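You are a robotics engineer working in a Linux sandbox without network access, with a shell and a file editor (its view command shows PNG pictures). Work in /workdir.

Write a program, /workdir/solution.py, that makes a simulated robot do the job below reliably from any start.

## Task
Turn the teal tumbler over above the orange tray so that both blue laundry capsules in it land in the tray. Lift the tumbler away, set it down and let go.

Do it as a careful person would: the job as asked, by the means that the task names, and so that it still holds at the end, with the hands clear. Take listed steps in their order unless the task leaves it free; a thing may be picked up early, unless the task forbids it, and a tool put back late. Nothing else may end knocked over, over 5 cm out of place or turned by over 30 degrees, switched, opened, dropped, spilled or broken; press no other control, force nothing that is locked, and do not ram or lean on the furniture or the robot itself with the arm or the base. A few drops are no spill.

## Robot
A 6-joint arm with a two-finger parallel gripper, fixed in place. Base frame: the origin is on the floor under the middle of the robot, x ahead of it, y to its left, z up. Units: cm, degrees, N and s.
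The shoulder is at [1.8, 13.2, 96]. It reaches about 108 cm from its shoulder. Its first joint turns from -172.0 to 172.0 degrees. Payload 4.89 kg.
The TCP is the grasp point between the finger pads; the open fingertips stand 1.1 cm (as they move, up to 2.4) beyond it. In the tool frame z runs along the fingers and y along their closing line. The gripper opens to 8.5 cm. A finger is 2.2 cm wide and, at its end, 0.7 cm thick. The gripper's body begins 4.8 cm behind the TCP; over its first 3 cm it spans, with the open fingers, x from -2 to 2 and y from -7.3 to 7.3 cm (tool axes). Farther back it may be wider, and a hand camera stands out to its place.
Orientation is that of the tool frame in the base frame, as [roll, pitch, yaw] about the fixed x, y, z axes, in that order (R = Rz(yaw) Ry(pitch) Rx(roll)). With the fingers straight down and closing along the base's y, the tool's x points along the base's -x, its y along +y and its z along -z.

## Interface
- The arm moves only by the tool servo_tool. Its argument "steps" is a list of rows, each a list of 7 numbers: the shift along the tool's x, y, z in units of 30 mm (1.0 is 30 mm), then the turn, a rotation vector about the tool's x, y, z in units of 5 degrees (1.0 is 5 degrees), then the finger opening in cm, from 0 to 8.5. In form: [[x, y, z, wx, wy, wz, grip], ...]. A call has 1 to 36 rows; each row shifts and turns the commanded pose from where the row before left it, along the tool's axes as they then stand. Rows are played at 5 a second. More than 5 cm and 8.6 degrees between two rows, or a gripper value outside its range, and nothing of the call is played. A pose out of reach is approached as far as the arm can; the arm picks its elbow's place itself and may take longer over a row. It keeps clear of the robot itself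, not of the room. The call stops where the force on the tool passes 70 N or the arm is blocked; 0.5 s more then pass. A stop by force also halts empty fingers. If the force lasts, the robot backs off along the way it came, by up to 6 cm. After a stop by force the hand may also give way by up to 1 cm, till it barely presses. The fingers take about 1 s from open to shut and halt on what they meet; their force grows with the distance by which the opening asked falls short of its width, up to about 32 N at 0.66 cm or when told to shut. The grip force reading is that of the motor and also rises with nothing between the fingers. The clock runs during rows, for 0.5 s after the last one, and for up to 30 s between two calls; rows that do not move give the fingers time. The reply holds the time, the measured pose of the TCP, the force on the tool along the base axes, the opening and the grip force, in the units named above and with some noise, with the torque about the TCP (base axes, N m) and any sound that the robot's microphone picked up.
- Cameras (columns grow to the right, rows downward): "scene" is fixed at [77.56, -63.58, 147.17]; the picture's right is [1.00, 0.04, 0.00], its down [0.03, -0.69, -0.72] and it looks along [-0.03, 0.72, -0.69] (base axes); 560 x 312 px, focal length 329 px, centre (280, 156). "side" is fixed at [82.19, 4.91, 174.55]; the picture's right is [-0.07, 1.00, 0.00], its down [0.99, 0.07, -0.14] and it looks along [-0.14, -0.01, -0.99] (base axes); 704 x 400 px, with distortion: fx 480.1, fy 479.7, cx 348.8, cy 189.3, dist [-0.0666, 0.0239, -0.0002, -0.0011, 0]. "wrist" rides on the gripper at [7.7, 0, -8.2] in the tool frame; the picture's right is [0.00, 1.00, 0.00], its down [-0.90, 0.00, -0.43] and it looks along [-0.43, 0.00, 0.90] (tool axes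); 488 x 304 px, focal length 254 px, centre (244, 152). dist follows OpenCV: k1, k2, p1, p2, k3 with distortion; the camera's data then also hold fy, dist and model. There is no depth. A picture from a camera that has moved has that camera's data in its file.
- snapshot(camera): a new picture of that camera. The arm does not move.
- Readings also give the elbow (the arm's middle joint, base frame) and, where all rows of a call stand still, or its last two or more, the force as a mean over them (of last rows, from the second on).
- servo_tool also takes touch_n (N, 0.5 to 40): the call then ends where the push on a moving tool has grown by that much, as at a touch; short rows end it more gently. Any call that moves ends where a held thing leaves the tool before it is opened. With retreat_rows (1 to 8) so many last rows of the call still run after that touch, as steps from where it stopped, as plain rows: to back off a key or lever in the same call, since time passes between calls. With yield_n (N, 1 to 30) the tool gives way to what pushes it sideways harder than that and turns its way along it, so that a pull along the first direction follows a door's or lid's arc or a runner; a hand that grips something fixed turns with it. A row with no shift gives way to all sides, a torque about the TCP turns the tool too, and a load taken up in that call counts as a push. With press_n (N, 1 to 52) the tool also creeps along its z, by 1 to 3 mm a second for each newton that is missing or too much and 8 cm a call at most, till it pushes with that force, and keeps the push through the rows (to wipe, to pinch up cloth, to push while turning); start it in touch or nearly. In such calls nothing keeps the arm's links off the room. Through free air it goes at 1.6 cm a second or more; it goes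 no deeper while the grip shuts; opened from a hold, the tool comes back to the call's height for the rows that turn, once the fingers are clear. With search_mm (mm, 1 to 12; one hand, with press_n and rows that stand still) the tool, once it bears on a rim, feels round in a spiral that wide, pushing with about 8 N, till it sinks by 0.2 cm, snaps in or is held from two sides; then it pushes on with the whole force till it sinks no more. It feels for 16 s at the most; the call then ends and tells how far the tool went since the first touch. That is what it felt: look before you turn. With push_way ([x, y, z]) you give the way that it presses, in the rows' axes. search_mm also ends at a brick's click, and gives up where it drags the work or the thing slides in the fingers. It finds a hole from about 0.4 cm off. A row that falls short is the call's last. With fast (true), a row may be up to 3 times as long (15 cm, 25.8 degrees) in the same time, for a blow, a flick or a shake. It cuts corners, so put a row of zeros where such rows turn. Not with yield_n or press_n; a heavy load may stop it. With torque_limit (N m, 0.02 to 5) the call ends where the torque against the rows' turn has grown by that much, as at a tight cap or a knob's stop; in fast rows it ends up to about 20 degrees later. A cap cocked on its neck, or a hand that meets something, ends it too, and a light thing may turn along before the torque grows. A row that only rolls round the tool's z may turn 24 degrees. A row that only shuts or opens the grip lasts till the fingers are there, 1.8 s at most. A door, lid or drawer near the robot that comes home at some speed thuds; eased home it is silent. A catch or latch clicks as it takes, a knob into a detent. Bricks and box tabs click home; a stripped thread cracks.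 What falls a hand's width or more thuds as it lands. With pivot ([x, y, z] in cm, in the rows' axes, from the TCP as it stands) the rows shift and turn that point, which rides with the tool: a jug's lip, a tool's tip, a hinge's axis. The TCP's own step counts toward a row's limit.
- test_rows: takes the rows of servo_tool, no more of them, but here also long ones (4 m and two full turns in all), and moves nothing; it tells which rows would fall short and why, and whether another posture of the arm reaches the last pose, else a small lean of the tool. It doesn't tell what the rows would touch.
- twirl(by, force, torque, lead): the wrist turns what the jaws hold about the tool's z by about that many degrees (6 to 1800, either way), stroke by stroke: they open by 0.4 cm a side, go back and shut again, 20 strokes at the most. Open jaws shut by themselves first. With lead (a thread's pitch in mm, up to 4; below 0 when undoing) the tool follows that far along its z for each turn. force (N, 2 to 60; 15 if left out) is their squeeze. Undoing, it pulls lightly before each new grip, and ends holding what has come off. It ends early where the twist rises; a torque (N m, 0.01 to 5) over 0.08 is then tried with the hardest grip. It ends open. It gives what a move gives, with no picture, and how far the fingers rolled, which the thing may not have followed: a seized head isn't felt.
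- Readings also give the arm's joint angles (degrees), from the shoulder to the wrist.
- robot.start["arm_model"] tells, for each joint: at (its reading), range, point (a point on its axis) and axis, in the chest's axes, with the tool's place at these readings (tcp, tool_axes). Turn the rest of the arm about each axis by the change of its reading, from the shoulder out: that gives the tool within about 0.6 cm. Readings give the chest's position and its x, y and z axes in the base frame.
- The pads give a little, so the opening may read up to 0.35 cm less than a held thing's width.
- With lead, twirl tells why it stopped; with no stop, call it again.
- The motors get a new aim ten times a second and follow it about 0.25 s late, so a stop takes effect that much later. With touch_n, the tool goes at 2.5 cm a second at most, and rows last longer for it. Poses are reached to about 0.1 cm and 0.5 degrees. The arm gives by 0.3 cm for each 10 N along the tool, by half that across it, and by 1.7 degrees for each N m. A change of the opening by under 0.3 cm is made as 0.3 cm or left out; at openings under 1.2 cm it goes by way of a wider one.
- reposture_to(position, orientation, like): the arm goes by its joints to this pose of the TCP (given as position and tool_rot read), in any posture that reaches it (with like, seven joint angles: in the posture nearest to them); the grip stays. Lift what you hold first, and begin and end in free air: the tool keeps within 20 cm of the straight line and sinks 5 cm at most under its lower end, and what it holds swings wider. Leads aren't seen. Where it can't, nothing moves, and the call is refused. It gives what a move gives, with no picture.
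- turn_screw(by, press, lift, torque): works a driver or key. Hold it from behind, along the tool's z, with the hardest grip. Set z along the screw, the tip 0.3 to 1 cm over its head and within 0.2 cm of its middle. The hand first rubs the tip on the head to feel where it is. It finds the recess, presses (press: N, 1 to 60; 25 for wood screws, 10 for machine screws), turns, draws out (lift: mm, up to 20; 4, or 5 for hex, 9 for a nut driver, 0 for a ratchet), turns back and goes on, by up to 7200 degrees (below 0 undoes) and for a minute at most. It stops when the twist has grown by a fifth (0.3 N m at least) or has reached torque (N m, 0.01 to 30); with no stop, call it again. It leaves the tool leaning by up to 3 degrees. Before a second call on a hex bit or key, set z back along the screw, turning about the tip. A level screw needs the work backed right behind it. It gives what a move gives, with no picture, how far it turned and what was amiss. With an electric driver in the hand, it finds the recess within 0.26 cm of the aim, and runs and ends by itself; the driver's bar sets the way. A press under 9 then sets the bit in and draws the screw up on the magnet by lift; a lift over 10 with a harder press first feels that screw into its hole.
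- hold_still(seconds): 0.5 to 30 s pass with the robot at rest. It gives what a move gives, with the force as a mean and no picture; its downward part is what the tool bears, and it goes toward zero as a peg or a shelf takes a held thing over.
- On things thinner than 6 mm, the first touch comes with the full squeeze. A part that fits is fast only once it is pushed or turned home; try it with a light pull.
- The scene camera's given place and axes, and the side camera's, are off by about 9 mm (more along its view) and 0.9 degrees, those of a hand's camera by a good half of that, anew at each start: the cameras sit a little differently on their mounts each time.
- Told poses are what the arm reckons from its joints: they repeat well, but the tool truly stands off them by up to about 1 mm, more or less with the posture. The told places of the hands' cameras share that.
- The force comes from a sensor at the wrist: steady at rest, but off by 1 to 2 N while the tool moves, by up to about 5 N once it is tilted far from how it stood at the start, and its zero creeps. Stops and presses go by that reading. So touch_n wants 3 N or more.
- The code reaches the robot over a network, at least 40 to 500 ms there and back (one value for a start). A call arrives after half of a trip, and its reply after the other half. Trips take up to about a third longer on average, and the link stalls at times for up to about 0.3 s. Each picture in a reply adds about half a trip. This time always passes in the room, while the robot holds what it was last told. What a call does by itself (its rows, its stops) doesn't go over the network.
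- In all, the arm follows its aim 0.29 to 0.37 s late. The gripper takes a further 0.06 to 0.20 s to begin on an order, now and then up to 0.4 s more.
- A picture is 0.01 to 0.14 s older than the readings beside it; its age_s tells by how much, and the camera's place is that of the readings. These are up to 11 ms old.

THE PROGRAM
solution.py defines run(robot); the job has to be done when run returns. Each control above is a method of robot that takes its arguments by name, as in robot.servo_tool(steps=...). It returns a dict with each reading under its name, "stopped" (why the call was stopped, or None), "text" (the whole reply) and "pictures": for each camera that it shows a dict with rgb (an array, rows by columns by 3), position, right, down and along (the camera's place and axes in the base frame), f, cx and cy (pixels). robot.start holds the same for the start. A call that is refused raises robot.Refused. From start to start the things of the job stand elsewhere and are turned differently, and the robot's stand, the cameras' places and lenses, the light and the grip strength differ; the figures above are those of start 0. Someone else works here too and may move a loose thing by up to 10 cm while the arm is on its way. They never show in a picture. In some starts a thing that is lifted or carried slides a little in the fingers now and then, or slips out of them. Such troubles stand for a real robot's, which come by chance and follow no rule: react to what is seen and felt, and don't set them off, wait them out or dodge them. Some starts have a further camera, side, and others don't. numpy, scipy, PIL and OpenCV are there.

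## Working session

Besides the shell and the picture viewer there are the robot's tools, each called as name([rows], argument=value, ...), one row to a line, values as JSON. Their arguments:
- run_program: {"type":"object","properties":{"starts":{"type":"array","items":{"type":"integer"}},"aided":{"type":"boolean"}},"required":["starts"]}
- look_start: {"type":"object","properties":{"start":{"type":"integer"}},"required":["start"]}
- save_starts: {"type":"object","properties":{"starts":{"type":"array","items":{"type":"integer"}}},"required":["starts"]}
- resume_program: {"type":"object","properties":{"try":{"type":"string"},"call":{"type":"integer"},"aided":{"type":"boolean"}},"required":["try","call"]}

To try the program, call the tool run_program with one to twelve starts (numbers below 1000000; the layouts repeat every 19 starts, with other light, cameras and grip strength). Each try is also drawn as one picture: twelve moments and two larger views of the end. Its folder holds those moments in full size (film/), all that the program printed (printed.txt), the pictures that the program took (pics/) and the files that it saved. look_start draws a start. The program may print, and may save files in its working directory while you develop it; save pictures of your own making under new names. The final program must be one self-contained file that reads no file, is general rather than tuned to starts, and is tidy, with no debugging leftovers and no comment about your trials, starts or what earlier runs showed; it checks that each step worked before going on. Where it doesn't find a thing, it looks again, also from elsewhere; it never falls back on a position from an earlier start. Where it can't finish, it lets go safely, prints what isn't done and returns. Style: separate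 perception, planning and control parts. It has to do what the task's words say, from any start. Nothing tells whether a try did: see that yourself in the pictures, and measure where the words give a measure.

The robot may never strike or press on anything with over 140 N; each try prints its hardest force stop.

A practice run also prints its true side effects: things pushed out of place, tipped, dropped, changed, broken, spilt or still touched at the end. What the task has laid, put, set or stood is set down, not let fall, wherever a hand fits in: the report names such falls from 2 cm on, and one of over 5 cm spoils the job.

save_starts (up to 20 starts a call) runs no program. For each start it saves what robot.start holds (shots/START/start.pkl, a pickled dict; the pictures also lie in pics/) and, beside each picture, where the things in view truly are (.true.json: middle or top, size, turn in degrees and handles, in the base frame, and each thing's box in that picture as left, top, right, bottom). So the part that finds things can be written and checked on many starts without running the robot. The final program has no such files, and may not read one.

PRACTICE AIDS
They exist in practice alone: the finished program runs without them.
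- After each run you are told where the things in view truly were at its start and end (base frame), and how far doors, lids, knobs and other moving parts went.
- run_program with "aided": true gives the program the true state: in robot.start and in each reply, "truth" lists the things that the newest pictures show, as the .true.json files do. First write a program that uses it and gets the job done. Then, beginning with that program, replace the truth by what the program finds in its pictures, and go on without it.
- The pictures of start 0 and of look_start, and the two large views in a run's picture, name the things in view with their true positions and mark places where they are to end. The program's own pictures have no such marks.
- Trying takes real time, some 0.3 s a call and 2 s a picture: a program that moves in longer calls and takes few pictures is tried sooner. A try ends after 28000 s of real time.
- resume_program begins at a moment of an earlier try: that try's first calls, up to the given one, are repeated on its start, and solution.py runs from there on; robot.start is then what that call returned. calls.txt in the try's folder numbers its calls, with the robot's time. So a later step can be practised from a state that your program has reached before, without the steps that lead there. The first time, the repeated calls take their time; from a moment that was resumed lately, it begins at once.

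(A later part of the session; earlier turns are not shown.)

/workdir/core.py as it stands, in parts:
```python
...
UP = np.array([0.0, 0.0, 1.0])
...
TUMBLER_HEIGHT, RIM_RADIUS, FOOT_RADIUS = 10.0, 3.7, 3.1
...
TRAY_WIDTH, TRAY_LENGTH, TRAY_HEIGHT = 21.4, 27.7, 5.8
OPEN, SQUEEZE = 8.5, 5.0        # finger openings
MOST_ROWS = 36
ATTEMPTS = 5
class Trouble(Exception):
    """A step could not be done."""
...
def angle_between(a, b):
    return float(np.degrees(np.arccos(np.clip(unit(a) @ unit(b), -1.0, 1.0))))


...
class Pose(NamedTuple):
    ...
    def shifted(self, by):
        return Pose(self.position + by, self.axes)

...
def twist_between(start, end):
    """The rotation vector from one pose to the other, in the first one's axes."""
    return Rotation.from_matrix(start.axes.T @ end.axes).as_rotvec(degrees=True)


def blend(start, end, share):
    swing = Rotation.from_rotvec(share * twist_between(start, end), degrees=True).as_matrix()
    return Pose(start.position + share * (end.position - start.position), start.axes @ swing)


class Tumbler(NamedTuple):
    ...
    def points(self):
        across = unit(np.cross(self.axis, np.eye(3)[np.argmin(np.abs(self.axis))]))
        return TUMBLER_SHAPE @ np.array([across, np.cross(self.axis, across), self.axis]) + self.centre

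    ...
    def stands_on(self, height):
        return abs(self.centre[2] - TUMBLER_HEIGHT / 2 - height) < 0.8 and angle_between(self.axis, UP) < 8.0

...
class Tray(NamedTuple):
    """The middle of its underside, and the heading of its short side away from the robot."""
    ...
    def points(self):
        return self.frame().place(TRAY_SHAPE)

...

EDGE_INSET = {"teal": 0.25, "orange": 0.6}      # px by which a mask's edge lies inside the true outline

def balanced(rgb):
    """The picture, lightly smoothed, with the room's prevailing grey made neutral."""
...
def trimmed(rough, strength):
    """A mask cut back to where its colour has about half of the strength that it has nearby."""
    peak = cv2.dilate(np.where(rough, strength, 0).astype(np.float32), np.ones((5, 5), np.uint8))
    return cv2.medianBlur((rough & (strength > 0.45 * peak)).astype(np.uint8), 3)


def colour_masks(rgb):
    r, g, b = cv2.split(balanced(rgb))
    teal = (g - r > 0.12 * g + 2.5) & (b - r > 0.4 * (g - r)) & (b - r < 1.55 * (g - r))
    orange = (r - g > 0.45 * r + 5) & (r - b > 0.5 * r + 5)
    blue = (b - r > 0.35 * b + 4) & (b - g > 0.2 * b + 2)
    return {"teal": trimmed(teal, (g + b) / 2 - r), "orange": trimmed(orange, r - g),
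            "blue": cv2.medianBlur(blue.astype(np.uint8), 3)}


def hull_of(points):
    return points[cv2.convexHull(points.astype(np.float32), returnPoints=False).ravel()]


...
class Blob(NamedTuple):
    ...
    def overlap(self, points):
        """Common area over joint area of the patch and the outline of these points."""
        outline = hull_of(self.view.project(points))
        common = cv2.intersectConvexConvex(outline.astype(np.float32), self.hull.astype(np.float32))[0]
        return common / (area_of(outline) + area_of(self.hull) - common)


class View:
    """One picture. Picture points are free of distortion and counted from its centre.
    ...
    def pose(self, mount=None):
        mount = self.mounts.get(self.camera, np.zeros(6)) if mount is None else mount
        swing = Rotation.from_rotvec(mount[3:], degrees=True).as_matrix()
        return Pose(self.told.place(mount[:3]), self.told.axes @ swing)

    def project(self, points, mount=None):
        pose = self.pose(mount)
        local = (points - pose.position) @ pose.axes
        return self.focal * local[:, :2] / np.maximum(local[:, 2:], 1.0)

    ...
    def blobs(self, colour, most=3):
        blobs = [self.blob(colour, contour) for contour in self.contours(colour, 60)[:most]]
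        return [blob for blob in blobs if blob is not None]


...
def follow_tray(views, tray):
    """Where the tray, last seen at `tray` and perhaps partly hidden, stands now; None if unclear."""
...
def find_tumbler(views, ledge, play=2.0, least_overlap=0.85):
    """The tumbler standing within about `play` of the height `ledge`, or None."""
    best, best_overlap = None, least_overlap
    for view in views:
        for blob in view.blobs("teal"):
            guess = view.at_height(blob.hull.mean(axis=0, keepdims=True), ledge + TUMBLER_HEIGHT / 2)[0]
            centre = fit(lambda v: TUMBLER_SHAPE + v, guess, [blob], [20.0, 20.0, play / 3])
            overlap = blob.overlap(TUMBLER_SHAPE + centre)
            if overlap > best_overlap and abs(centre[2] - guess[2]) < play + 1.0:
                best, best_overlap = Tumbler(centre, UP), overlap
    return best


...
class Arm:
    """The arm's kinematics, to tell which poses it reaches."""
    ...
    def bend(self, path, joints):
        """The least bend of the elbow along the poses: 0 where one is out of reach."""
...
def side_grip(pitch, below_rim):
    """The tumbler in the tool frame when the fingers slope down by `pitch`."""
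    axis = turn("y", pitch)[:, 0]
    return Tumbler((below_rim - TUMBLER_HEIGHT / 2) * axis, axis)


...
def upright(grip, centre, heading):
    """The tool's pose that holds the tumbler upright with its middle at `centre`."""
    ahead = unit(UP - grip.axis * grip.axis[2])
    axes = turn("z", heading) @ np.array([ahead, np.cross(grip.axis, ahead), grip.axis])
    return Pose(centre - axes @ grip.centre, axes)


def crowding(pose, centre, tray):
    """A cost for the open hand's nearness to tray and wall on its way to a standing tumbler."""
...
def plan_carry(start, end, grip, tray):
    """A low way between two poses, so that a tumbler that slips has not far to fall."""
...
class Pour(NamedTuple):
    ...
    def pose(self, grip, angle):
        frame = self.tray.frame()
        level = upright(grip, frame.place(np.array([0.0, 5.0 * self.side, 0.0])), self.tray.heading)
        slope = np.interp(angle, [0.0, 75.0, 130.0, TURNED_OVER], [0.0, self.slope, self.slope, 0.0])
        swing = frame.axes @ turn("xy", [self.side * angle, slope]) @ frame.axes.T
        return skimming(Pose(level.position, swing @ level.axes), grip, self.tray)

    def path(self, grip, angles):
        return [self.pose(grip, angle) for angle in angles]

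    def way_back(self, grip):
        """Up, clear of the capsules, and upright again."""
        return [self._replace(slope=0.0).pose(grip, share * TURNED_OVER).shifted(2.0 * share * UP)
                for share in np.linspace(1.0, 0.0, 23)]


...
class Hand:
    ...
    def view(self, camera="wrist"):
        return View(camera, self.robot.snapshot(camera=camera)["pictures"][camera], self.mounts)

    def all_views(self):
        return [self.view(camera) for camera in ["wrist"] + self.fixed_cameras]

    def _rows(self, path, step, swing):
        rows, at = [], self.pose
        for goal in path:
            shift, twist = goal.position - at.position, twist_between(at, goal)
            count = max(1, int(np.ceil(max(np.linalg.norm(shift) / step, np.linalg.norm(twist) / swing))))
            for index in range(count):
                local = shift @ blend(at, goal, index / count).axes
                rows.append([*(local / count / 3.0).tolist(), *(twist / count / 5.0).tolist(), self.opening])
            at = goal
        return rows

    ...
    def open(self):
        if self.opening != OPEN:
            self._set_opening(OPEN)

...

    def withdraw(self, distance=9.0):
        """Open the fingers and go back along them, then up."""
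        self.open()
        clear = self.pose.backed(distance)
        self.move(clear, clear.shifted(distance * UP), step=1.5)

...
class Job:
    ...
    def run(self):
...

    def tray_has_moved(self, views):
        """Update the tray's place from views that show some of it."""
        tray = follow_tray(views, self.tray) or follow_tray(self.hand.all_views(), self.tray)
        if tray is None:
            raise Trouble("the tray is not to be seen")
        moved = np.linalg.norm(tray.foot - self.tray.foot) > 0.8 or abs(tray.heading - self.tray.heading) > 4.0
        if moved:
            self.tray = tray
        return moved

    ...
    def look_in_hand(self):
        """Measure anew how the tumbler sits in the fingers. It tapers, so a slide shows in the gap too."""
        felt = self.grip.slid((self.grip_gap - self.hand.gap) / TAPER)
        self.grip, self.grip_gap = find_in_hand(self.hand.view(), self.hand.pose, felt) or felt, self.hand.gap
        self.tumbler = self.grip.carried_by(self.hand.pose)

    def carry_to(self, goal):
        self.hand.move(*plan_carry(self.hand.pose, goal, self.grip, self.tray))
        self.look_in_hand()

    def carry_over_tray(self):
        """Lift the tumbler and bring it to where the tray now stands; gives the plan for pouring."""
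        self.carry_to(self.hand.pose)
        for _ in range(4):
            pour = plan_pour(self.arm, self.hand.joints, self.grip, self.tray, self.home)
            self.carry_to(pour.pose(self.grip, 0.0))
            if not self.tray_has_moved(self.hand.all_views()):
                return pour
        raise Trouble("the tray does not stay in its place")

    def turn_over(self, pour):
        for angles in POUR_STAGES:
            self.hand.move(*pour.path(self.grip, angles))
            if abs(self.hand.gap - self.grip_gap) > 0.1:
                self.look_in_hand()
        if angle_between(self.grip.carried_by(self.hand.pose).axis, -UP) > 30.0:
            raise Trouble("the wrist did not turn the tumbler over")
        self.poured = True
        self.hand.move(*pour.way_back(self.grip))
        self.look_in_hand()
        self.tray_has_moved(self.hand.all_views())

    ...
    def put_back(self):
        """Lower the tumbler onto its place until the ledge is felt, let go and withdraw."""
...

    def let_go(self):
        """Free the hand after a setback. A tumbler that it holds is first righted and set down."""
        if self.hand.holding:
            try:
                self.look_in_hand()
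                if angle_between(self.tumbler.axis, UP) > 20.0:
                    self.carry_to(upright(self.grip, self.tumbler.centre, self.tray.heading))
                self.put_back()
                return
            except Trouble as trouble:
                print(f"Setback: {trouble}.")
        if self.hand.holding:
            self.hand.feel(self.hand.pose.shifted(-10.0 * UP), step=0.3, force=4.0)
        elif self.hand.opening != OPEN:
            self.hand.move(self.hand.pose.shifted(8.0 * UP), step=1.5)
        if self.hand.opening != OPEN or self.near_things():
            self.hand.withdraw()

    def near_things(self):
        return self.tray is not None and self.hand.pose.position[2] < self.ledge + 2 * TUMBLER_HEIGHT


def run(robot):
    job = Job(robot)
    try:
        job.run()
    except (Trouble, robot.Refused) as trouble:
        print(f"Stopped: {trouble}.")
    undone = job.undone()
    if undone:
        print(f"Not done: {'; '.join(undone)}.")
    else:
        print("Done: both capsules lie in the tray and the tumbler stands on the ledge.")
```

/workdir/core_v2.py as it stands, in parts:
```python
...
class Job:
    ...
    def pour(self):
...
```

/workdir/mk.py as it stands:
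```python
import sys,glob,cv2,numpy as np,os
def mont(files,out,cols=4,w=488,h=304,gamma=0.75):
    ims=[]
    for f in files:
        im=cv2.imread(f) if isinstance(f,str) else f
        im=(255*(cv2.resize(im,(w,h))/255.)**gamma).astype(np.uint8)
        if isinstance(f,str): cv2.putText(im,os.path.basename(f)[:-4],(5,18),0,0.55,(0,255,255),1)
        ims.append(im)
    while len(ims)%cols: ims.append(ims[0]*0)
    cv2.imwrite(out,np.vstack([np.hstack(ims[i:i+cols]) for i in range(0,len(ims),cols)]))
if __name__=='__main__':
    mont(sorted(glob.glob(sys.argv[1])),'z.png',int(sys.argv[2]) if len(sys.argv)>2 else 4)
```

View /workdir/z.png

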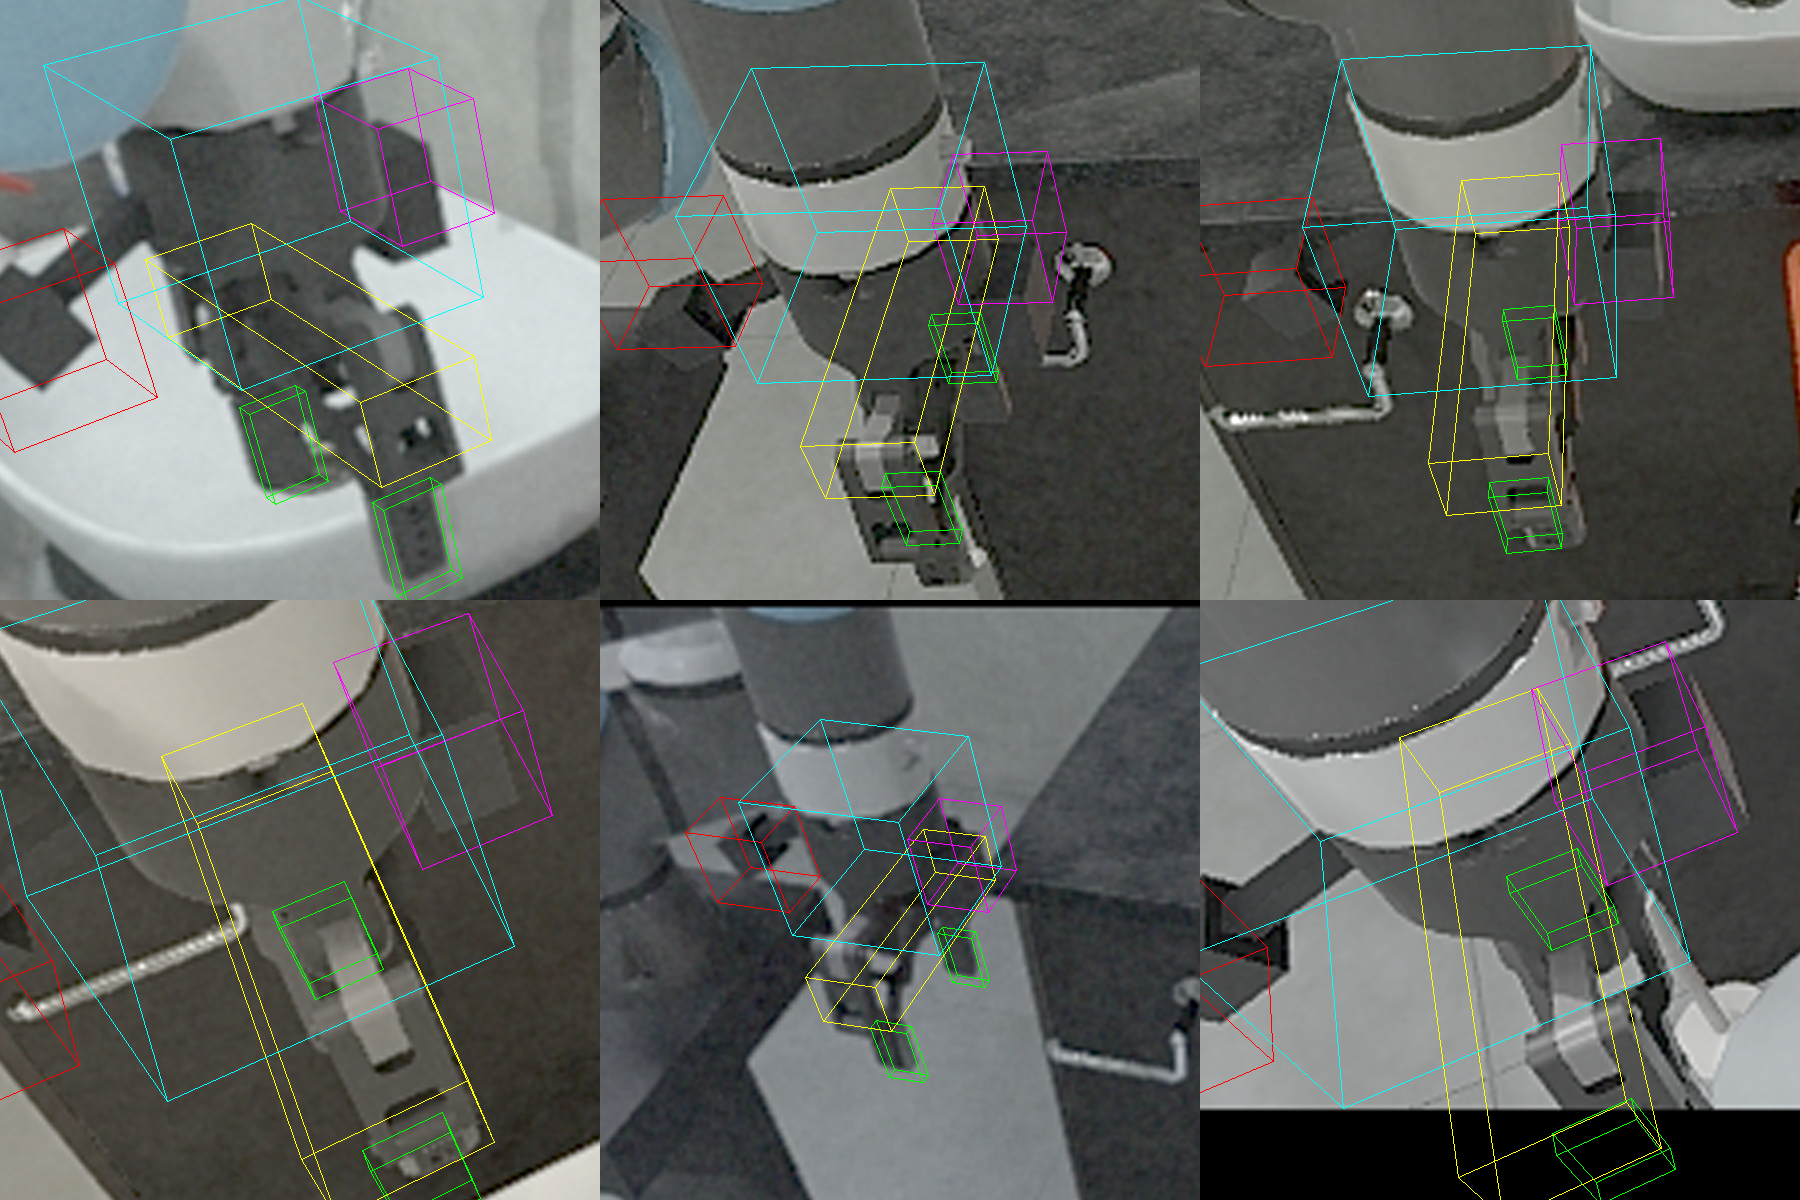

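```bash
cd /workdir && python3 - <<'EOF'
import pickle,cv2,numpy as np,mk,core
log=pickle.load(open('runs/007_start24/log.pkl','rb'))
ims=[]
for i in (34,35,36):
    (cam,p),=log[i][1]['pictures'].items()
    v=core.View(cam,p,{})
    im=p['rgb'][...,::-1].copy()
    t=v.project(np.array([[84.1,5.3,70.5]]))[0]+[p['cx'],p['cy']]
    x,y=int(t[0]),int(t[1]); s=(slice(max(0,y-45),y+45),slice(max(0,x-70),x+70))
    m=im.copy(); m[v.masks['teal']>0]=(0,255,0)
    ims+=[im[s],m[s]]
    print(cam,core.balanced(p['rgb'])[y-8:y+22:3,x].round(0).tolist())
mk.mont(ims,'z.png',2,420,270)
EOF
```

```text
wrist [[22.0, 33.0, 36.0], [19.0, 35.0, 44.0], [36.0, 58.0, 72.0], [76.0, 87.0, 88.0], [61.0, 65.0, 64.0], [62.0, 63.0, 62.0], [64.0, 62.0, 61.0], [65.0, 62.0, 60.0], [68.0, 57.0, 54.0], [69.0, 51.0, 47.0]]
scene [[27.0, 42.0, 43.0], [17.0, 29.0, 31.0], [3.0, 10.0, 15.0], [48.0, 60.0, 60.0], [46.0, 58.0, 56.0], [48.0, 57.0, 55.0], [47.0, 50.0, 49.0], [47.0, 44.0, 42.0], [43.0, 34.0, 32.0], [62.0, 26.0, 19.0]]
side [[2.0, 3.0, 4.0], [3.0, 5.0, 7.0], [4.0, 10.0, 17.0], [9.0, 23.0, 38.0], [8.0, 25.0, 43.0], [8.0, 26.0, 44.0], [4.0, 21.0, 36.0], [4.0, 16.0, 25.0], [18.0, 33.0, 39.0], [46.0, 48.0, 50.0]]
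```

View /workdir/z.png

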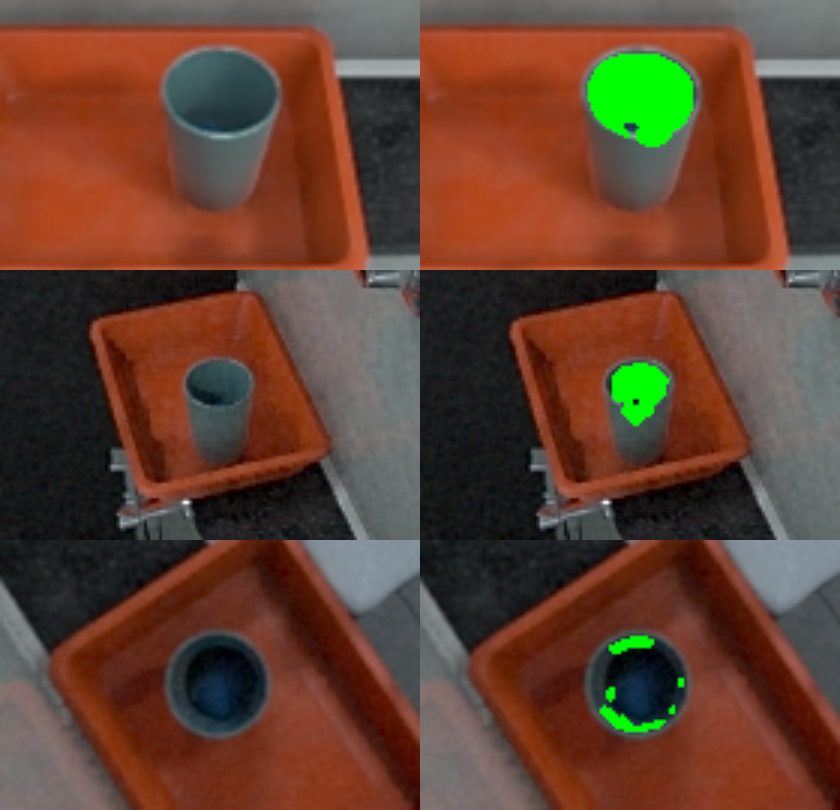

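```bash
cd /workdir && cp core.py core_v3.py && python3 - <<'EOF'
s=open('core.py').read()
def rep(a,b):
    global s
    assert s.count(a)==1,(a,s.count(a))
    s=s.replace(a,b)
def between(a,b,new):
    global s
    i=s.index(a); j=s.index(b,i)
    s=s[:i]+new+s[j:]
rep('''EDGE_INSET = {"teal": 0.25, "orange": 0.6}      # px by which a mask's edge lies inside the true outline''',
    '''EDGE_INSET = {"teal": 0.25, "greyed": 0.0, "orange": 0.6}     # px by which a mask's edge lies inside the outline''')
between('def colour_masks(rgb):','def hull_of(','''def against(background):
    """What shows in front of the convex things of a mask."""
    within = np.zeros_like(background)
    for contour in cv2.findContours(background, cv2.RETR_EXTERNAL, cv2.CHAIN_APPROX_SIMPLE)[0]:
        cv2.fillConvexPoly(within, cv2.convexHull(contour), 1)
    return cv2.morphologyEx(within - background, cv2.MORPH_OPEN, np.ones((5, 5), np.uint8))


def colour_masks(rgb):
    """Masks of the things' colours; "greyed" also holds a tumbler that the tray's light has paled."""
    r, g, b = cv2.split(balanced(rgb))
    teal = trimmed((g - r > 0.12 * g + 2.5) & (b - r > 0.4 * (g - r)) & (b - r < 1.55 * (g - r)), (g + b) / 2 - r)
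    orange = trimmed((r - g > 0.45 * r + 5) & (r - b > 0.5 * r + 5), r - g)
    blue = cv2.medianBlur(((b - r > 0.35 * b + 4) & (b - g > 0.2 * b + 2)).astype(np.uint8), 3)
    return {"teal": teal, "orange": orange, "blue": blue, "greyed": teal | (against(orange) & (1 - blue))}


''')
rep('''        for blob in view.blobs("teal"):
            guess''','''        for blob in view.blobs("teal") + view.blobs("greyed"):
            guess''')
rep('''OPEN, SQUEEZE = 8.5, 5.0        # finger openings
''','''OPEN, FIRM = 8.5, 5.0           # finger openings
SNUG = 0.35                     # the least shortfall of the opening that gives the full squeeze
''')
between('    def _rows(self, path, step, swing):','    def withdraw(self','''    def _rows(self, path, step, swing, firm=False):
        """A held tumbler tapers: fingers that follow it far while it slides would shoot it out.

        So they are asked for little less than its width, unless the hold has to be `firm`.
        """
        if self.holding:
            self.opening = FIRM if firm else self.gap - SNUG
        rows, at = [], self.pose
        for goal in path:
            shift, twist = goal.position - at.position, twist_between(at, goal)
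            count = max(1, int(np.ceil(max(np.linalg.norm(shift) / step, np.linalg.norm(twist) / swing))))
            for index in range(count):
                local = shift @ blend(at, goal, index / count).axes
                rows.append([*(local / count / 3.0).tolist(), *(twist / count / 5.0).tolist(), self.opening])
            at = goal
        return rows

    def _play(self, rows, **options):
        try:
            self.reading = self.robot.servo_tool(steps=rows, **options)
        except self.robot.Refused as refusal:
            raise Trouble(f"a move was refused ({refusal})") from refusal
        stopped = self.reading["stopped"]
        if self.holding and not (self._gap_fits() and self.reading["gripper_force"] > 8.0) and not self.squeeze():
            raise Trouble("the tumbler slipped out of the fingers")
        return stopped

    def move(self, *path, step=2.5, swing=8.0, firm=False):
        """Go through the poses, by at most `step` cm and `swing` degrees a row."""
        rows = self._rows(path, step, swing, firm)
        for first in range(0, len(rows), MOST_ROWS):
            stopped = self._play(rows[first:first + MOST_ROWS])
            if stopped:
                raise Trouble(f"a move ended early ({stopped})")
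        if np.linalg.norm(self.pose.position - path[-1].position) > 1.5:
            raise Trouble("the arm did not get to where it was sent")

    def feel(self, goal, step, force):
        """Go toward the pose until something is touched; tells whether it was."""
        return bool(self._play(self._rows([goal], step, 4.0)[:MOST_ROWS], touch_n=force))

    def _set_opening(self, opening):
        self.opening, self.holding = opening, False
        self._play([[0.0] * 6 + [opening]] * 3)

    def _gap_fits(self):
        return 2 * FOOT_RADIUS - 0.4 < self.gap < 2 * RIM_RADIUS + 0.3

    def open(self):
        if self.opening != OPEN:
            self._set_opening(OPEN)

    def squeeze(self):
        """Tells whether the fingers have met something as wide as the tumbler."""
        self._set_opening(FIRM)
        self.holding = self._gap_fits()
        return self.holding

''')
between('    def tray_has_moved(self, views):','        moved = np.linalg.norm(tray.foot','''    def tray_has_moved(self, views, must_see=False):
        """Update the tray's place from views that show some of it."""
        tray = follow_tray(views, self.tray)
        if tray is None:
            if must_see:
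                raise Trouble("the tray is not where it was seen")
            return False
''')
rep('''        self.carry_to(self.hand.pose)
        for _ in range(4):''','''        self.carry_to(self.hand.pose)
        self.tray_has_moved(self.hand.all_views())
        for _ in range(4):''')
rep('''            if not self.tray_has_moved(self.hand.all_views()):
                return pour''','''            if not self.tray_has_moved(self.hand.all_views(), must_see=True):
                return pour''')
rep('''            self.hand.move(*pour.path(self.grip, angles))''','''            self.hand.move(*pour.path(self.grip, angles), firm=True)''')
rep('''        self.hand.move(*pour.way_back(self.grip))''','''        self.hand.move(*pour.way_back(self.grip), firm=True)''')
between('    def let_go(self):','def run(robot):','''    def let_go(self):
        """Free the hand after a setback. A tumbler that it holds is first righted and set down."""
        if self.hand.holding:
            try:
                self.stand_held_tumbler()
            except Trouble as trouble:
                print(f"Setback: {trouble}.")
                if self.hand.holding:
                    self.hand.feel(self.hand.pose.shifted(-10.0 * UP), step=0.3, force=4.0)
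        if not self.hand.holding and self.hand.opening != OPEN:
            self.hand.move(self.hand.pose.shifted(TUMBLER_HEIGHT * UP), step=1.5)
            self.hand.open()
        if self.tray is not None and self.hand.pose.position[2] < self.ledge + 2 * TUMBLER_HEIGHT or self.hand.holding:
            self.hand.withdraw()

    def stand_held_tumbler(self):
        """Right the tumbler where it is and put it back, unless it has slid down onto its foot."""
        self.look_in_hand()
        if angle_between(self.tumbler.axis, UP) > 20.0:
            level = upright(self.grip, self.tumbler.centre, self.tray.heading)
            self.hand.move(*plan_carry(self.hand.pose, level, self.grip, self.tray), firm=True)
            self.look_in_hand()
        if not self.tumbler.stands_on(self.ledge):
            self.put_back()


''')
open('core.py','w').write(s)
EOF
python3 -c "import core" && awk 'length>120{print FILENAME": "FNR": "length}' core.py; grep -n SQUEEZE core.py; python3 - <<'EOF'
import pickle,cv2,numpy as np,sys
sys.path.insert(0,'/workdir')
import mk,core
log=pickle.load(open('/workdir/runs/007_start24/log.pkl','rb'))
for i in range(34,50):
    if 'pictures' in log[i][1] and log[i][1]['pictures']:
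        (cam,p),=log[i][1]['pictures'].items()
        v=core.View(cam,p,{})
        t=core.find_tumbler([v],64.93,2.0,0.5)
        print(cam,t and (t.centre.round(2),max(b.overlap(t.points()) for b in v.blobs('greyed'))))
EOF
```

```text
wrist (array([85.07,  4.7 , 69.41]), 0.9446821038575728)
scene (array([84.86,  5.1 , 69.23]), 0.9479915446628339)
side (array([84.03,  6.03, 70.67]), 0.9608401389503132)
wrist (array([84.59,  5.28, 69.68]), 0.9533845919897291)
scene (array([84.88,  5.13, 69.12]), 0.9492382957567296)
side (array([84.04,  6.05, 70.82]), 0.9633949422199691)
wrist (array([77.69,  5.98, 71.77]), 0.5710658144973587)
scene (array([84.89,  5.09, 69.18]), 0.9473762555069564)
side (array([84.03,  6.03, 70.95]), 0.9598696170482026)
wrist (array([84.33,  5.59, 69.89]), 0.9641693705298409)
scene (array([84.9 ,  5.19, 69.08]), 0.9552512715803151)
side (array([84.  ,  6.01, 70.96]), 0.9608454654698658)
```

```bash
cd /workdir && python3 - <<'EOF'
s=open('core.py').read()
i=s.index('    def let_go(self):'); j=s.index('    def stand_held_tumbler')
s=s[:i]+'''    def let_go(self):
        """Free the hand after a setback. A tumbler that it holds is first righted and set down."""
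        try:
            if self.hand.holding:
                self.stand_held_tumbler()
        except Trouble as trouble:
            print(f"Setback: {trouble}.")
            if self.hand.holding:
                self.hand.feel(self.hand.pose.shifted(-TUMBLER_HEIGHT * UP), step=0.3, force=4.0)
        if self.hand.opening != OPEN and not self.hand.holding:
            self.hand.move(self.hand.pose.shifted(TUMBLER_HEIGHT * UP), step=1.5)
        self.hand.withdraw()

'''+s[j:]
open('core.py','w').write(s)
EOF
cat core.py devtail.py faults.py > solution.py; python3 -c "import solution"
```

```text
(no output)
```

run_program(starts=[21,22,24,27,29,32,35,36], aided=true)

```text
start 21: the program ran to its end; ended at 74 s after 50 calls; force stops 0; side effects: none; picture: runs/014_start21/film.png
truly, at the start (base frame, cm): teal tumbler middle [92.9, -30.1, 70.1], turned 121.0 degrees; orange tray middle [93.9, -4.7, 68.0], turned -91.0 degrees; laundry capsule middle [92.9, -30.1, 68.5], turned 121.0 degrees
truly, at the end (base frame, cm): teal tumbler middle [92.9, -30.1, 70.1], turned 120.0 degrees; orange tray middle [93.8, -4.7, 68.0], turned -90.0 degrees; laundry capsule middle [88.5, -10.7, 66.5], turned -3.0 degrees; laundry capsule middle [90.4, -0.5, 66.5], turned -91.0 degrees; flush knob middle [101.5, -27.8, 104.4], slid to -0.0 (shut 0.0, open 0.8)
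truly, parts that move: flush knob slides from 0 (shut) to 8 (open) mm: -0 at the start, -0 to -0 on the way, -0 at the end; toilet lid turns from 0 (shut) to 98 (open) degrees: -0 at the start, -0 to -0 on the way, -0 at the end; toilet seat turns from 0 (shut) to 96 (open) degrees: -0 at the start, -0 to -0 on the way, -0 at the end; angle valve knob turns from 0 (shut) to 90 (open) degrees: 0 at the start, 0 to 0 on the way, 0 at the end
FAULT tray+9
Done: both capsules lie in the tray and the tumbler stands on the ledge.

start 22: the program ran to its end; ended at 75 s after 51 calls; force stops 0; side effects: none; picture: runs/014_start22/film.png
truly, at the start (base frame, cm): teal tumbler middle [91.5, -25.0, 70.1], turned -90.0 degrees; orange tray middle [88.9, 5.3, 68.0], turned -91.0 degrees; laundry capsule middle [91.5, -25.0, 68.5], turned -90.0 degrees
truly, at the end (base frame, cm): teal tumbler middle [91.4, -24.9, 70.1], turned -88.0 degrees; orange tray middle [88.8, 5.3, 68.0], turned -90.0 degrees; laundry capsule middle [94.3, 9.0, 66.5], turned 9.0 degrees; laundry capsule middle [84.7, 10.1, 66.5], turned -99.0 degrees; flush knob middle [96.5, -17.8, 104.4], slid to -0.0 (shut 0.0, open 0.8)
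truly, parts that move: flush knob slides from 0 (shut) to 8 (open) mm: -0 at the start, -0 to -0 on the way, -0 at the end; toilet lid turns from 0 (shut) to 98 (open) degrees: -0 at the start, -0 to -0 on the way, -0 at the end; toilet seat turns from 0 (shut) to 96 (open) degrees: -0 at the start, -0 to -0 on the way, -0 at the end; angle valve knob turns from 0 (shut) to 90 (open) degrees: 0 at the start, 0 to 0 on the way, 0 at the end; hand spray lever turns from 0 (shut) to 8 (open) degrees: -0 at the start, -0 to -0 on the way, -0 at the end
FAULT tray-9
Done: both capsules lie in the tray and the tumbler stands on the ledge.

start 24: the program ran to its end; ended at 126 s after 103 calls; force stops 0; side effects: none; picture: runs/014_start24/film.png
truly, at the start (base frame, cm): teal tumbler middle [89.6, -38.2, 70.1], turned 16.0 degrees; orange tray middle [83.9, 10.3, 68.0], turned -91.0 degrees; laundry capsule middle [89.6, -38.2, 68.5], turned 17.0 degrees; flush knob middle [91.5, -12.8, 104.4], slid to -0.0 (shut 0.0, open 0.8)
truly, at the end (base frame, cm): teal tumbler middle [89.4, -38.1, 70.1], turned -10.0 degrees; orange tray middle [83.9, 10.2, 68.0], turned -91.0 degrees; laundry capsule middle [78.7, 10.9, 66.5], turned 146.0 degrees; laundry capsule middle [88.4, 7.5, 66.5], turned 85.0 degrees; flush knob middle [91.5, -12.8, 104.4], slid to -0.0 (shut 0.0, open 0.8)
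truly, parts that move: flush knob slides from 0 (shut) to 8 (open) mm: -0 at the start, -0 to -0 on the way, -0 at the end; washer inlet knob turns from 0 (shut) to 90 (open) degrees: 0 at the start, 0 to 0 on the way, 0 at the end; angle valve knob turns from 0 (shut) to 90 (open) degrees: 0 at the start, 0 to 0 on the way, 0 at the end; toilet lid turns from 0 (shut) to 98 (open) degrees: -0 at the start, -0 to -0 on the way, -0 at the end
FAULT drop-tray
Setback: the tumbler slipped out of the fingers (staged).
Done: both capsules lie in the tray and the tumbler stands on the ledge.

start 27: the program ran to its end; ended at 150 s after 102 calls; force stops 0; side effects: none; picture: runs/014_start27/film.png
truly, at the start (base frame, cm): teal tumbler middle [92.1, -29.3, 70.1], turned 99.0 degrees; orange tray middle [93.9, 10.3, 68.0], turned -91.0 degrees; laundry capsule middle [92.1, -29.3, 68.5], turned 99.0 degrees
truly, at the end (base frame, cm): teal tumbler middle [92.0, -29.2, 70.1], turned 77.0 degrees; orange tray middle [93.9, 10.2, 68.0], turned -91.0 degrees; laundry capsule middle [93.7, 8.8, 66.5], turned -25.0 degrees; laundry capsule middle [88.3, 8.7, 66.5], turned -85.0 degrees; flush knob middle [101.5, -12.8, 104.4], slid to -0.0 (shut 0.0, open 0.8)
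truly, parts that move: flush knob slides from 0 (shut) to 8 (open) mm: -0 at the start, -0 to -0 on the way, -0 at the end; toilet lid turns from 0 (shut) to 98 (open) degrees: -0 at the start, -0 to -0 on the way, -0 at the end; toilet seat turns from 0 (shut) to 96 (open) degrees: -0 at the start, -0 to -0 on the way, -0 at the end; angle valve knob turns from 0 (shut) to 90 (open) degrees: 0 at the start, 0 to 0 on the way, 0 at the end
FAULT drop-tray
Setback: the tumbler slipped out of the fingers (staged).
Done: both capsules lie in the tray and the tumbler stands on the ledge.

start 29: the program ran to its end; ended at 158 s after 123 calls; force stops 0; side effects: none; picture: runs/014_start29/film.png
truly, at the start (base frame, cm): teal tumbler middle [101.3, -32.5, 70.1], turned -173.0 degrees; orange tray middle [99.0, 10.2, 68.0], turned -91.0 degrees; laundry capsule middle [101.3, -32.5, 68.5], turned -173.0 degrees
truly, at the end (base frame, cm): teal tumbler middle [98.9, 5.3, 70.5], turned -162.0 degrees; orange tray middle [99.0, 10.2, 68.0], turned -91.0 degrees; laundry capsule middle [99.2, 5.4, 68.9], turned -162.0 degrees; flush knob middle [106.5, -12.8, 104.4], slid to -0.0 (shut 0.0, open 0.8); angle valve knob middle [88.9, 13.2, 45.9], turned to 0.0 degrees (shut 0.0, open 90.0); chrome hand spray middle [90.1, 18.8, 45.1], turned -90.0 degrees
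truly, parts that move: flush knob slides from 0 (shut) to 8 (open) mm: -0 at the start, -0 to -0 on the way, -0 at the end; washer inlet knob turns from 0 (shut) to 90 (open) degrees: 0 at the start, 0 to 0 on the way, 0 at the end; toilet lid turns from 0 (shut) to 98 (open) degrees: -0 at the start, -0 to -0 on the way, -0 at the end; toilet seat turns from 0 (shut) to 96 (open) degrees: -0 at the start, -0 to -0 on the way, -0 at the end; angle valve knob turns from 0 (shut) to 90 (open) degrees: 0 at the start, 0 to 0 on the way, 0 at the end
FAULT drop-tray
Setback: the tumbler slipped out of the fingers (staged).
Setback: the hand has no free way to the tumbler's place.
Setback: the hand has no free way to the tumbler's place.
Setback: the hand has no free way to the tumbler's place.
Setback: the hand has no free way to the tumbler's place.
Not done: the tumbler was not emptied above the tray; 0 of 2 capsules were seen in the tray; the tumbler was not stood back on the ledge.

start 32: the program ran to its end; ended at 131 s after 102 calls; force stops 0; side effects: none; picture: runs/014_start32/film.png
truly, at the start (base frame, cm): teal tumbler middle [82.9, -12.6, 70.1], turned -43.0 degrees; orange tray middle [84.2, 22.9, 68.0], turned 89.0 degrees; laundry capsule middle [82.9, -12.6, 68.5], turned -43.0 degrees
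truly, at the end (base frame, cm): teal tumbler middle [82.7, -12.5, 70.1], turned -58.0 degrees; orange tray middle [84.1, 22.9, 68.0], turned 89.0 degrees; laundry capsule middle [79.1, 24.2, 66.5], turned 96.0 degrees; laundry capsule middle [88.2, 30.6, 66.5], turned 64.0 degrees; flush knob middle [91.5, -7.8, 104.4], slid to -0.0 (shut 0.0, open 0.8); tap lever middle [85.0, 60.0, 110.1], turned to 0.0 degrees (shut 0.0, open 90.0)
truly, parts that move: flush knob slides from 0 (shut) to 8 (open) mm: -0 at the start, -0 to -0 on the way, -0 at the end; toilet lid turns from 0 (shut) to 98 (open) degrees: -0 at the start, -0 to -0 on the way, -0 at the end; toilet seat turns from 0 (shut) to 96 (open) degrees: -0 at the start, -0 to -0 on the way, -0 at the end; angle valve knob turns from 0 (shut) to 90 (open) degrees: 0 at the start, 0 to 0 on the way, 0 at the end; hand spray lever turns from 0 (shut) to 8 (open) degrees: -0 at the start, -0 to -0 on the way, -0 at the end; tap lever turns from 0 (shut) to 90 (open) degrees: 0 at the start, 0 to 0 on the way, 0 at the end
FAULT drop-tray
Setback: the tumbler slipped out of the fingers (staged).
Done: both capsules lie in the tray and the tumbler stands on the ledge.

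start 35: the program ran to its end; ended at 72 s after 53 calls; force stops 0; side effects: none; picture: runs/014_start35/film.png
truly, at the start (base frame, cm): teal tumbler middle [92.1, -53.2, 70.1], turned -69.0 degrees; orange tray middle [88.9, -4.7, 68.0], turned -91.0 degrees; laundry capsule middle [92.1, -53.2, 68.5], turned -69.0 degrees
truly, at the end (base frame, cm): teal tumbler middle [91.9, -53.3, 70.1], turned -76.0 degrees; orange tray middle [88.9, -4.8, 68.0], turned -91.0 degrees; laundry capsule middle [83.5, -9.4, 66.5], turned -40.0 degrees; laundry capsule middle [90.6, 2.8, 66.5], turned -67.0 degrees; flush knob middle [96.5, -27.8, 104.4], slid to -0.0 (shut 0.0, open 0.8)
truly, parts that move: flush knob slides from 0 (shut) to 8 (open) mm: -0 at the start, -0 to -0 on the way, -0 at the end; washer inlet knob turns from 0 (shut) to 90 (open) degrees: 0 at the start, 0 to 0 on the way, 0 at the end; toilet lid turns from 0 (shut) to 98 (open) degrees: -0 at the start, -0 to -0 on the way, -0 at the end; toilet seat turns from 0 (shut) to 96 (open) degrees: -0 at the start, -0 to -0 on the way, -0 at the end; angle valve knob turns from 0 (shut) to 90 (open) degrees: 0 at the start, 0 to 0 on the way, 0 at the end
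FAULT tumbler-early
Done: both capsules lie in the tray and the tumbler stands on the ledge.

start 36: the program ran to its end; ended at 113 s after 74 calls; force stops 0; side effects: none; picture: runs/014_start36/film.png
truly, at the start (base frame, cm): teal tumbler middle [97.7, -38.0, 70.1], turned 170.0 degrees; orange tray middle [93.9, 10.3, 68.0], turned -91.0 degrees; laundry capsule middle [97.7, -38.0, 68.5], turned 170.0 degrees
truly, at the end (base frame, cm): teal tumbler middle [97.8, -38.0, 70.1], turned 170.0 degrees; orange tray middle [94.0, 10.3, 68.0], turned -91.0 degrees; laundry capsule middle [89.2, 17.8, 66.5], turned 1.0 degrees; laundry capsule middle [99.4, 13.3, 66.5], turned 97.0 degrees; flush knob middle [101.5, -12.8, 104.4], slid to -0.0 (shut 0.0, open 0.8)
truly, parts that move: flush knob slides from 0 (shut) to 8 (open) mm: -0 at the start, -0 to -0 on the way, -0 at the end; toilet lid turns from 0 (shut) to 98 (open) degrees: -0 at the start, -0 to -0 on the way, -0 at the end; toilet seat turns from 0 (shut) to 96 (open) degrees: -0 at the start, -0 to -0 on the way, -0 at the end; hand spray lever turns from 0 (shut) to 8 (open) degrees: -0 at the start, -0 to -0 on the way, -0 at the end; angle valve knob turns from 0 (shut) to 90 (open) degrees: 0 at the start, 0 to 0 on the way, 0 at the end
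FAULT low
Done: both capsules lie in the tray and the tumbler stands on the ledge.
```

```bash
cd /workdir && grep plan_stand runs/014_start{24,27,32}/trace.txt | cut -c1-140 | awk 'NR%3==0' ; python3 - <<'EOF'
import pickle,numpy as np,core
from core import *
log=pickle.load(open('runs/014_start29/log.pkl','rb'))
arm=Arm(log[0][1]); j=[r for t,r in log if 'joint angles' in r][-1]['joint angles']
tray=Tray(np.array([99.0,10.2,65.1]),-1.0); c=np.array([98.9,5.3,70.5])
for pitch in (10,14,18,22,26,30,34):
  for b in (3.0,2.2,1.6):
    g=side_grip(pitch,b)
    print(pitch,b,[(round(crowding(upright(g,c,h),c,tray),1),round(arm.bend([upright(g,c,h)],j))) for h in (-30,-15,0,15,30)])
EOF
```

```text
runs/014_start24/trace.txt:      plan_stand -> T([-1.97 -0.    0.35],[ 0.985  0.    -0.174]) P([ 89.6 -38.1  72.1],[ 0.97 -0.17 -0.17]) (0.0
runs/014_start24/trace.txt:      plan_stand -> T([-2.32 -0.    1.57],[ 0.829  0.    -0.559]) P([84.2  5.3 72.9],[ 0.8   0.21 -0.56]) (0.05s)
runs/014_start24/trace.txt:      plan_stand -> T([-1.97 -0.    0.35],[ 0.985  0.    -0.174]) P([ 89.6 -38.1  72.1],[ 0.97 -0.17 -0.17]) (0.0
runs/014_start24/trace.txt:      plan_stand -> T([-0.6  -0.    0.32],[ 0.978  0.002 -0.209]) P([ 89.5 -38.1  70.7],[ 0.96 -0.17 -0.21]) (0.0
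runs/014_start27/trace.txt:      plan_stand -> T([-1.97 -0.    0.35],[ 0.985  0.    -0.174]) P([ 91.8 -29.2  72. ],[ 0.97 -0.17 -0.17]) (0.0
runs/014_start27/trace.txt:      plan_stand -> T([-2.32 -0.    1.57],[ 0.829  0.    -0.559]) P([94.4  4.4 73. ],[ 0.78  0.28 -0.56]) (0.05s)
runs/014_start27/trace.txt:      plan_stand -> T([-1.97 -0.    0.35],[ 0.985  0.    -0.174]) P([ 91.9 -29.1  72.3],[ 0.97 -0.17 -0.17]) (0.0
runs/014_start27/trace.txt:      plan_stand -> T([-1.95  0.03  0.52],[ 0.983 -0.    -0.184]) P([ 91.7 -29.2  72. ],[ 0.97 -0.17 -0.18]) (0.0
runs/014_start32/trace.txt:      plan_stand -> T([-1.97 -0.    0.35],[ 0.985  0.    -0.174]) P([ 82.6 -12.6  72.2],[ 0.98 -0.09 -0.17]) (0.0
runs/014_start32/trace.txt:      plan_stand -> T([-2.32 -0.    1.57],[ 0.829  0.    -0.559]) P([84.  17.5 73.3],[ 0.78  0.28 -0.56]) (0.05s)
runs/014_start32/trace.txt:      plan_stand -> T([-1.97 -0.    0.35],[ 0.985  0.    -0.174]) P([ 83.1 -12.6  72.2],[ 0.98 -0.09 -0.17]) (0.0
runs/014_start32/trace.txt:      plan_stand -> T([-3.87  0.    0.92],[ 0.928 -0.014 -0.371]) P([ 83.2 -12.7  74.2],[ 0.92 -0.08 -0.37]) (0.0
10 3.0 [(np.float64(65.0), 44), (np.float64(63.0), 57), (np.float64(63.0), 61), (np.float64(63.0), 59), (np.float64(66.3), 49)]
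10 2.2 [(np.float64(65.0), 45), (np.float64(63.0), 57), (np.float64(63.0), 61), (np.float64(63.0), 59), (np.float64(66.3), 49)]
10 1.6 [(np.float64(65.0), 45), (np.float64(63.0), 57), (np.float64(63.0), 62), (np.float64(63.0), 59), (np.float64(66.3), 49)]
14 3.0 [(np.float64(65.5), 41), (np.float64(63.0), 54), (np.float64(63.0), 59), (np.float64(63.0), 56), (np.float64(66.7), 45)]
14 2.2 [(np.float64(65.5), 41), (np.float64(63.0), 54), (np.float64(63.0), 59), (np.float64(63.0), 57), (np.float64(66.7), 46)]
14 1.6 [(np.float64(65.5), 41), (np.float64(63.0), 55), (np.float64(63.0), 59), (np.float64(63.0), 57), (np.float64(66.7), 46)]
18 3.0 [(np.float64(65.9), 37), (np.float64(63.0), 51), (np.float64(63.0), 56), (np.float64(63.0), 53), (np.float64(67.1), 41)]
18 2.2 [(np.float64(65.9), 37), (np.float64(63.0), 51), (np.float64(63.0), 56), (np.float64(63.0), 53), (np.float64(67.1), 41)]
18 1.6 [(np.float64(65.9), 37), (np.float64(63.0), 52), (np.float64(63.0), 56), (np.float64(63.0), 53), (np.float64(67.1), 42)]
22 3.0 [(np.float64(66.2), 32), (np.float64(63.0), 47), (np.float64(63.0), 52), (np.float64(63.0), 49), (np.float64(67.4), 36)]
22 2.2 [(np.float64(66.2), 32), (np.float64(63.0), 48), (np.float64(63.0), 53), (np.float64(63.0), 50), (np.float64(67.4), 36)]
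22 1.6 [(np.float64(9.7), 32), (np.float64(6.4), 48), (np.float64(6.4), 53), (np.float64(6.4), 50), (np.float64(10.9), 37)]
26 3.0 [(np.float64(66.5), 26), (np.float64(63.0), 43), (np.float64(61.2), 48), (np.float64(63.0), 45), (np.float64(67.7), 30)]
26 2.2 [(np.float64(8.5), 26), (np.float64(5.0), 43), (np.float64(4.9), 48), (np.float64(5.0), 45), (np.float64(9.7), 31)]
26 1.6 [(np.float64(4.6), 26), (np.float64(1.1), 43), (np.float64(1.0), 48), (np.float64(1.1), 45), (np.float64(5.8), 31)]
30 3.0 [(np.float64(9.0), 16), (np.float64(5.3), 38), (np.float64(5.0), 43), (np.float64(5.3), 40), (np.float64(10.2), 23)]
30 2.2 [(np.float64(4.2), 16), (np.float64(0.5), 38), (np.float64(0.5), 43), (np.float64(0.5), 40), (np.float64(5.4), 23)]
30 1.6 [(np.float64(3.7), 17), (0.0, 38), (0.0, 43), (0.0, 40), (np.float64(4.9), 23)]
34 3.0 [(np.float64(4.3), 0), (np.float64(0.6), 31), (np.float64(0.5), 37), (np.float64(0.6), 33), (np.float64(5.6), 11)]
34 2.2 [(np.float64(3.7), 0), (np.float64(0.1), 31), (np.float64(0.1), 37), (0.0, 33), (np.float64(4.9), 11)]
34 1.6 [(np.float64(3.7), 0), (0.0, 31), (0.0, 37), (0.0, 33), (np.float64(4.9), 11)]
```

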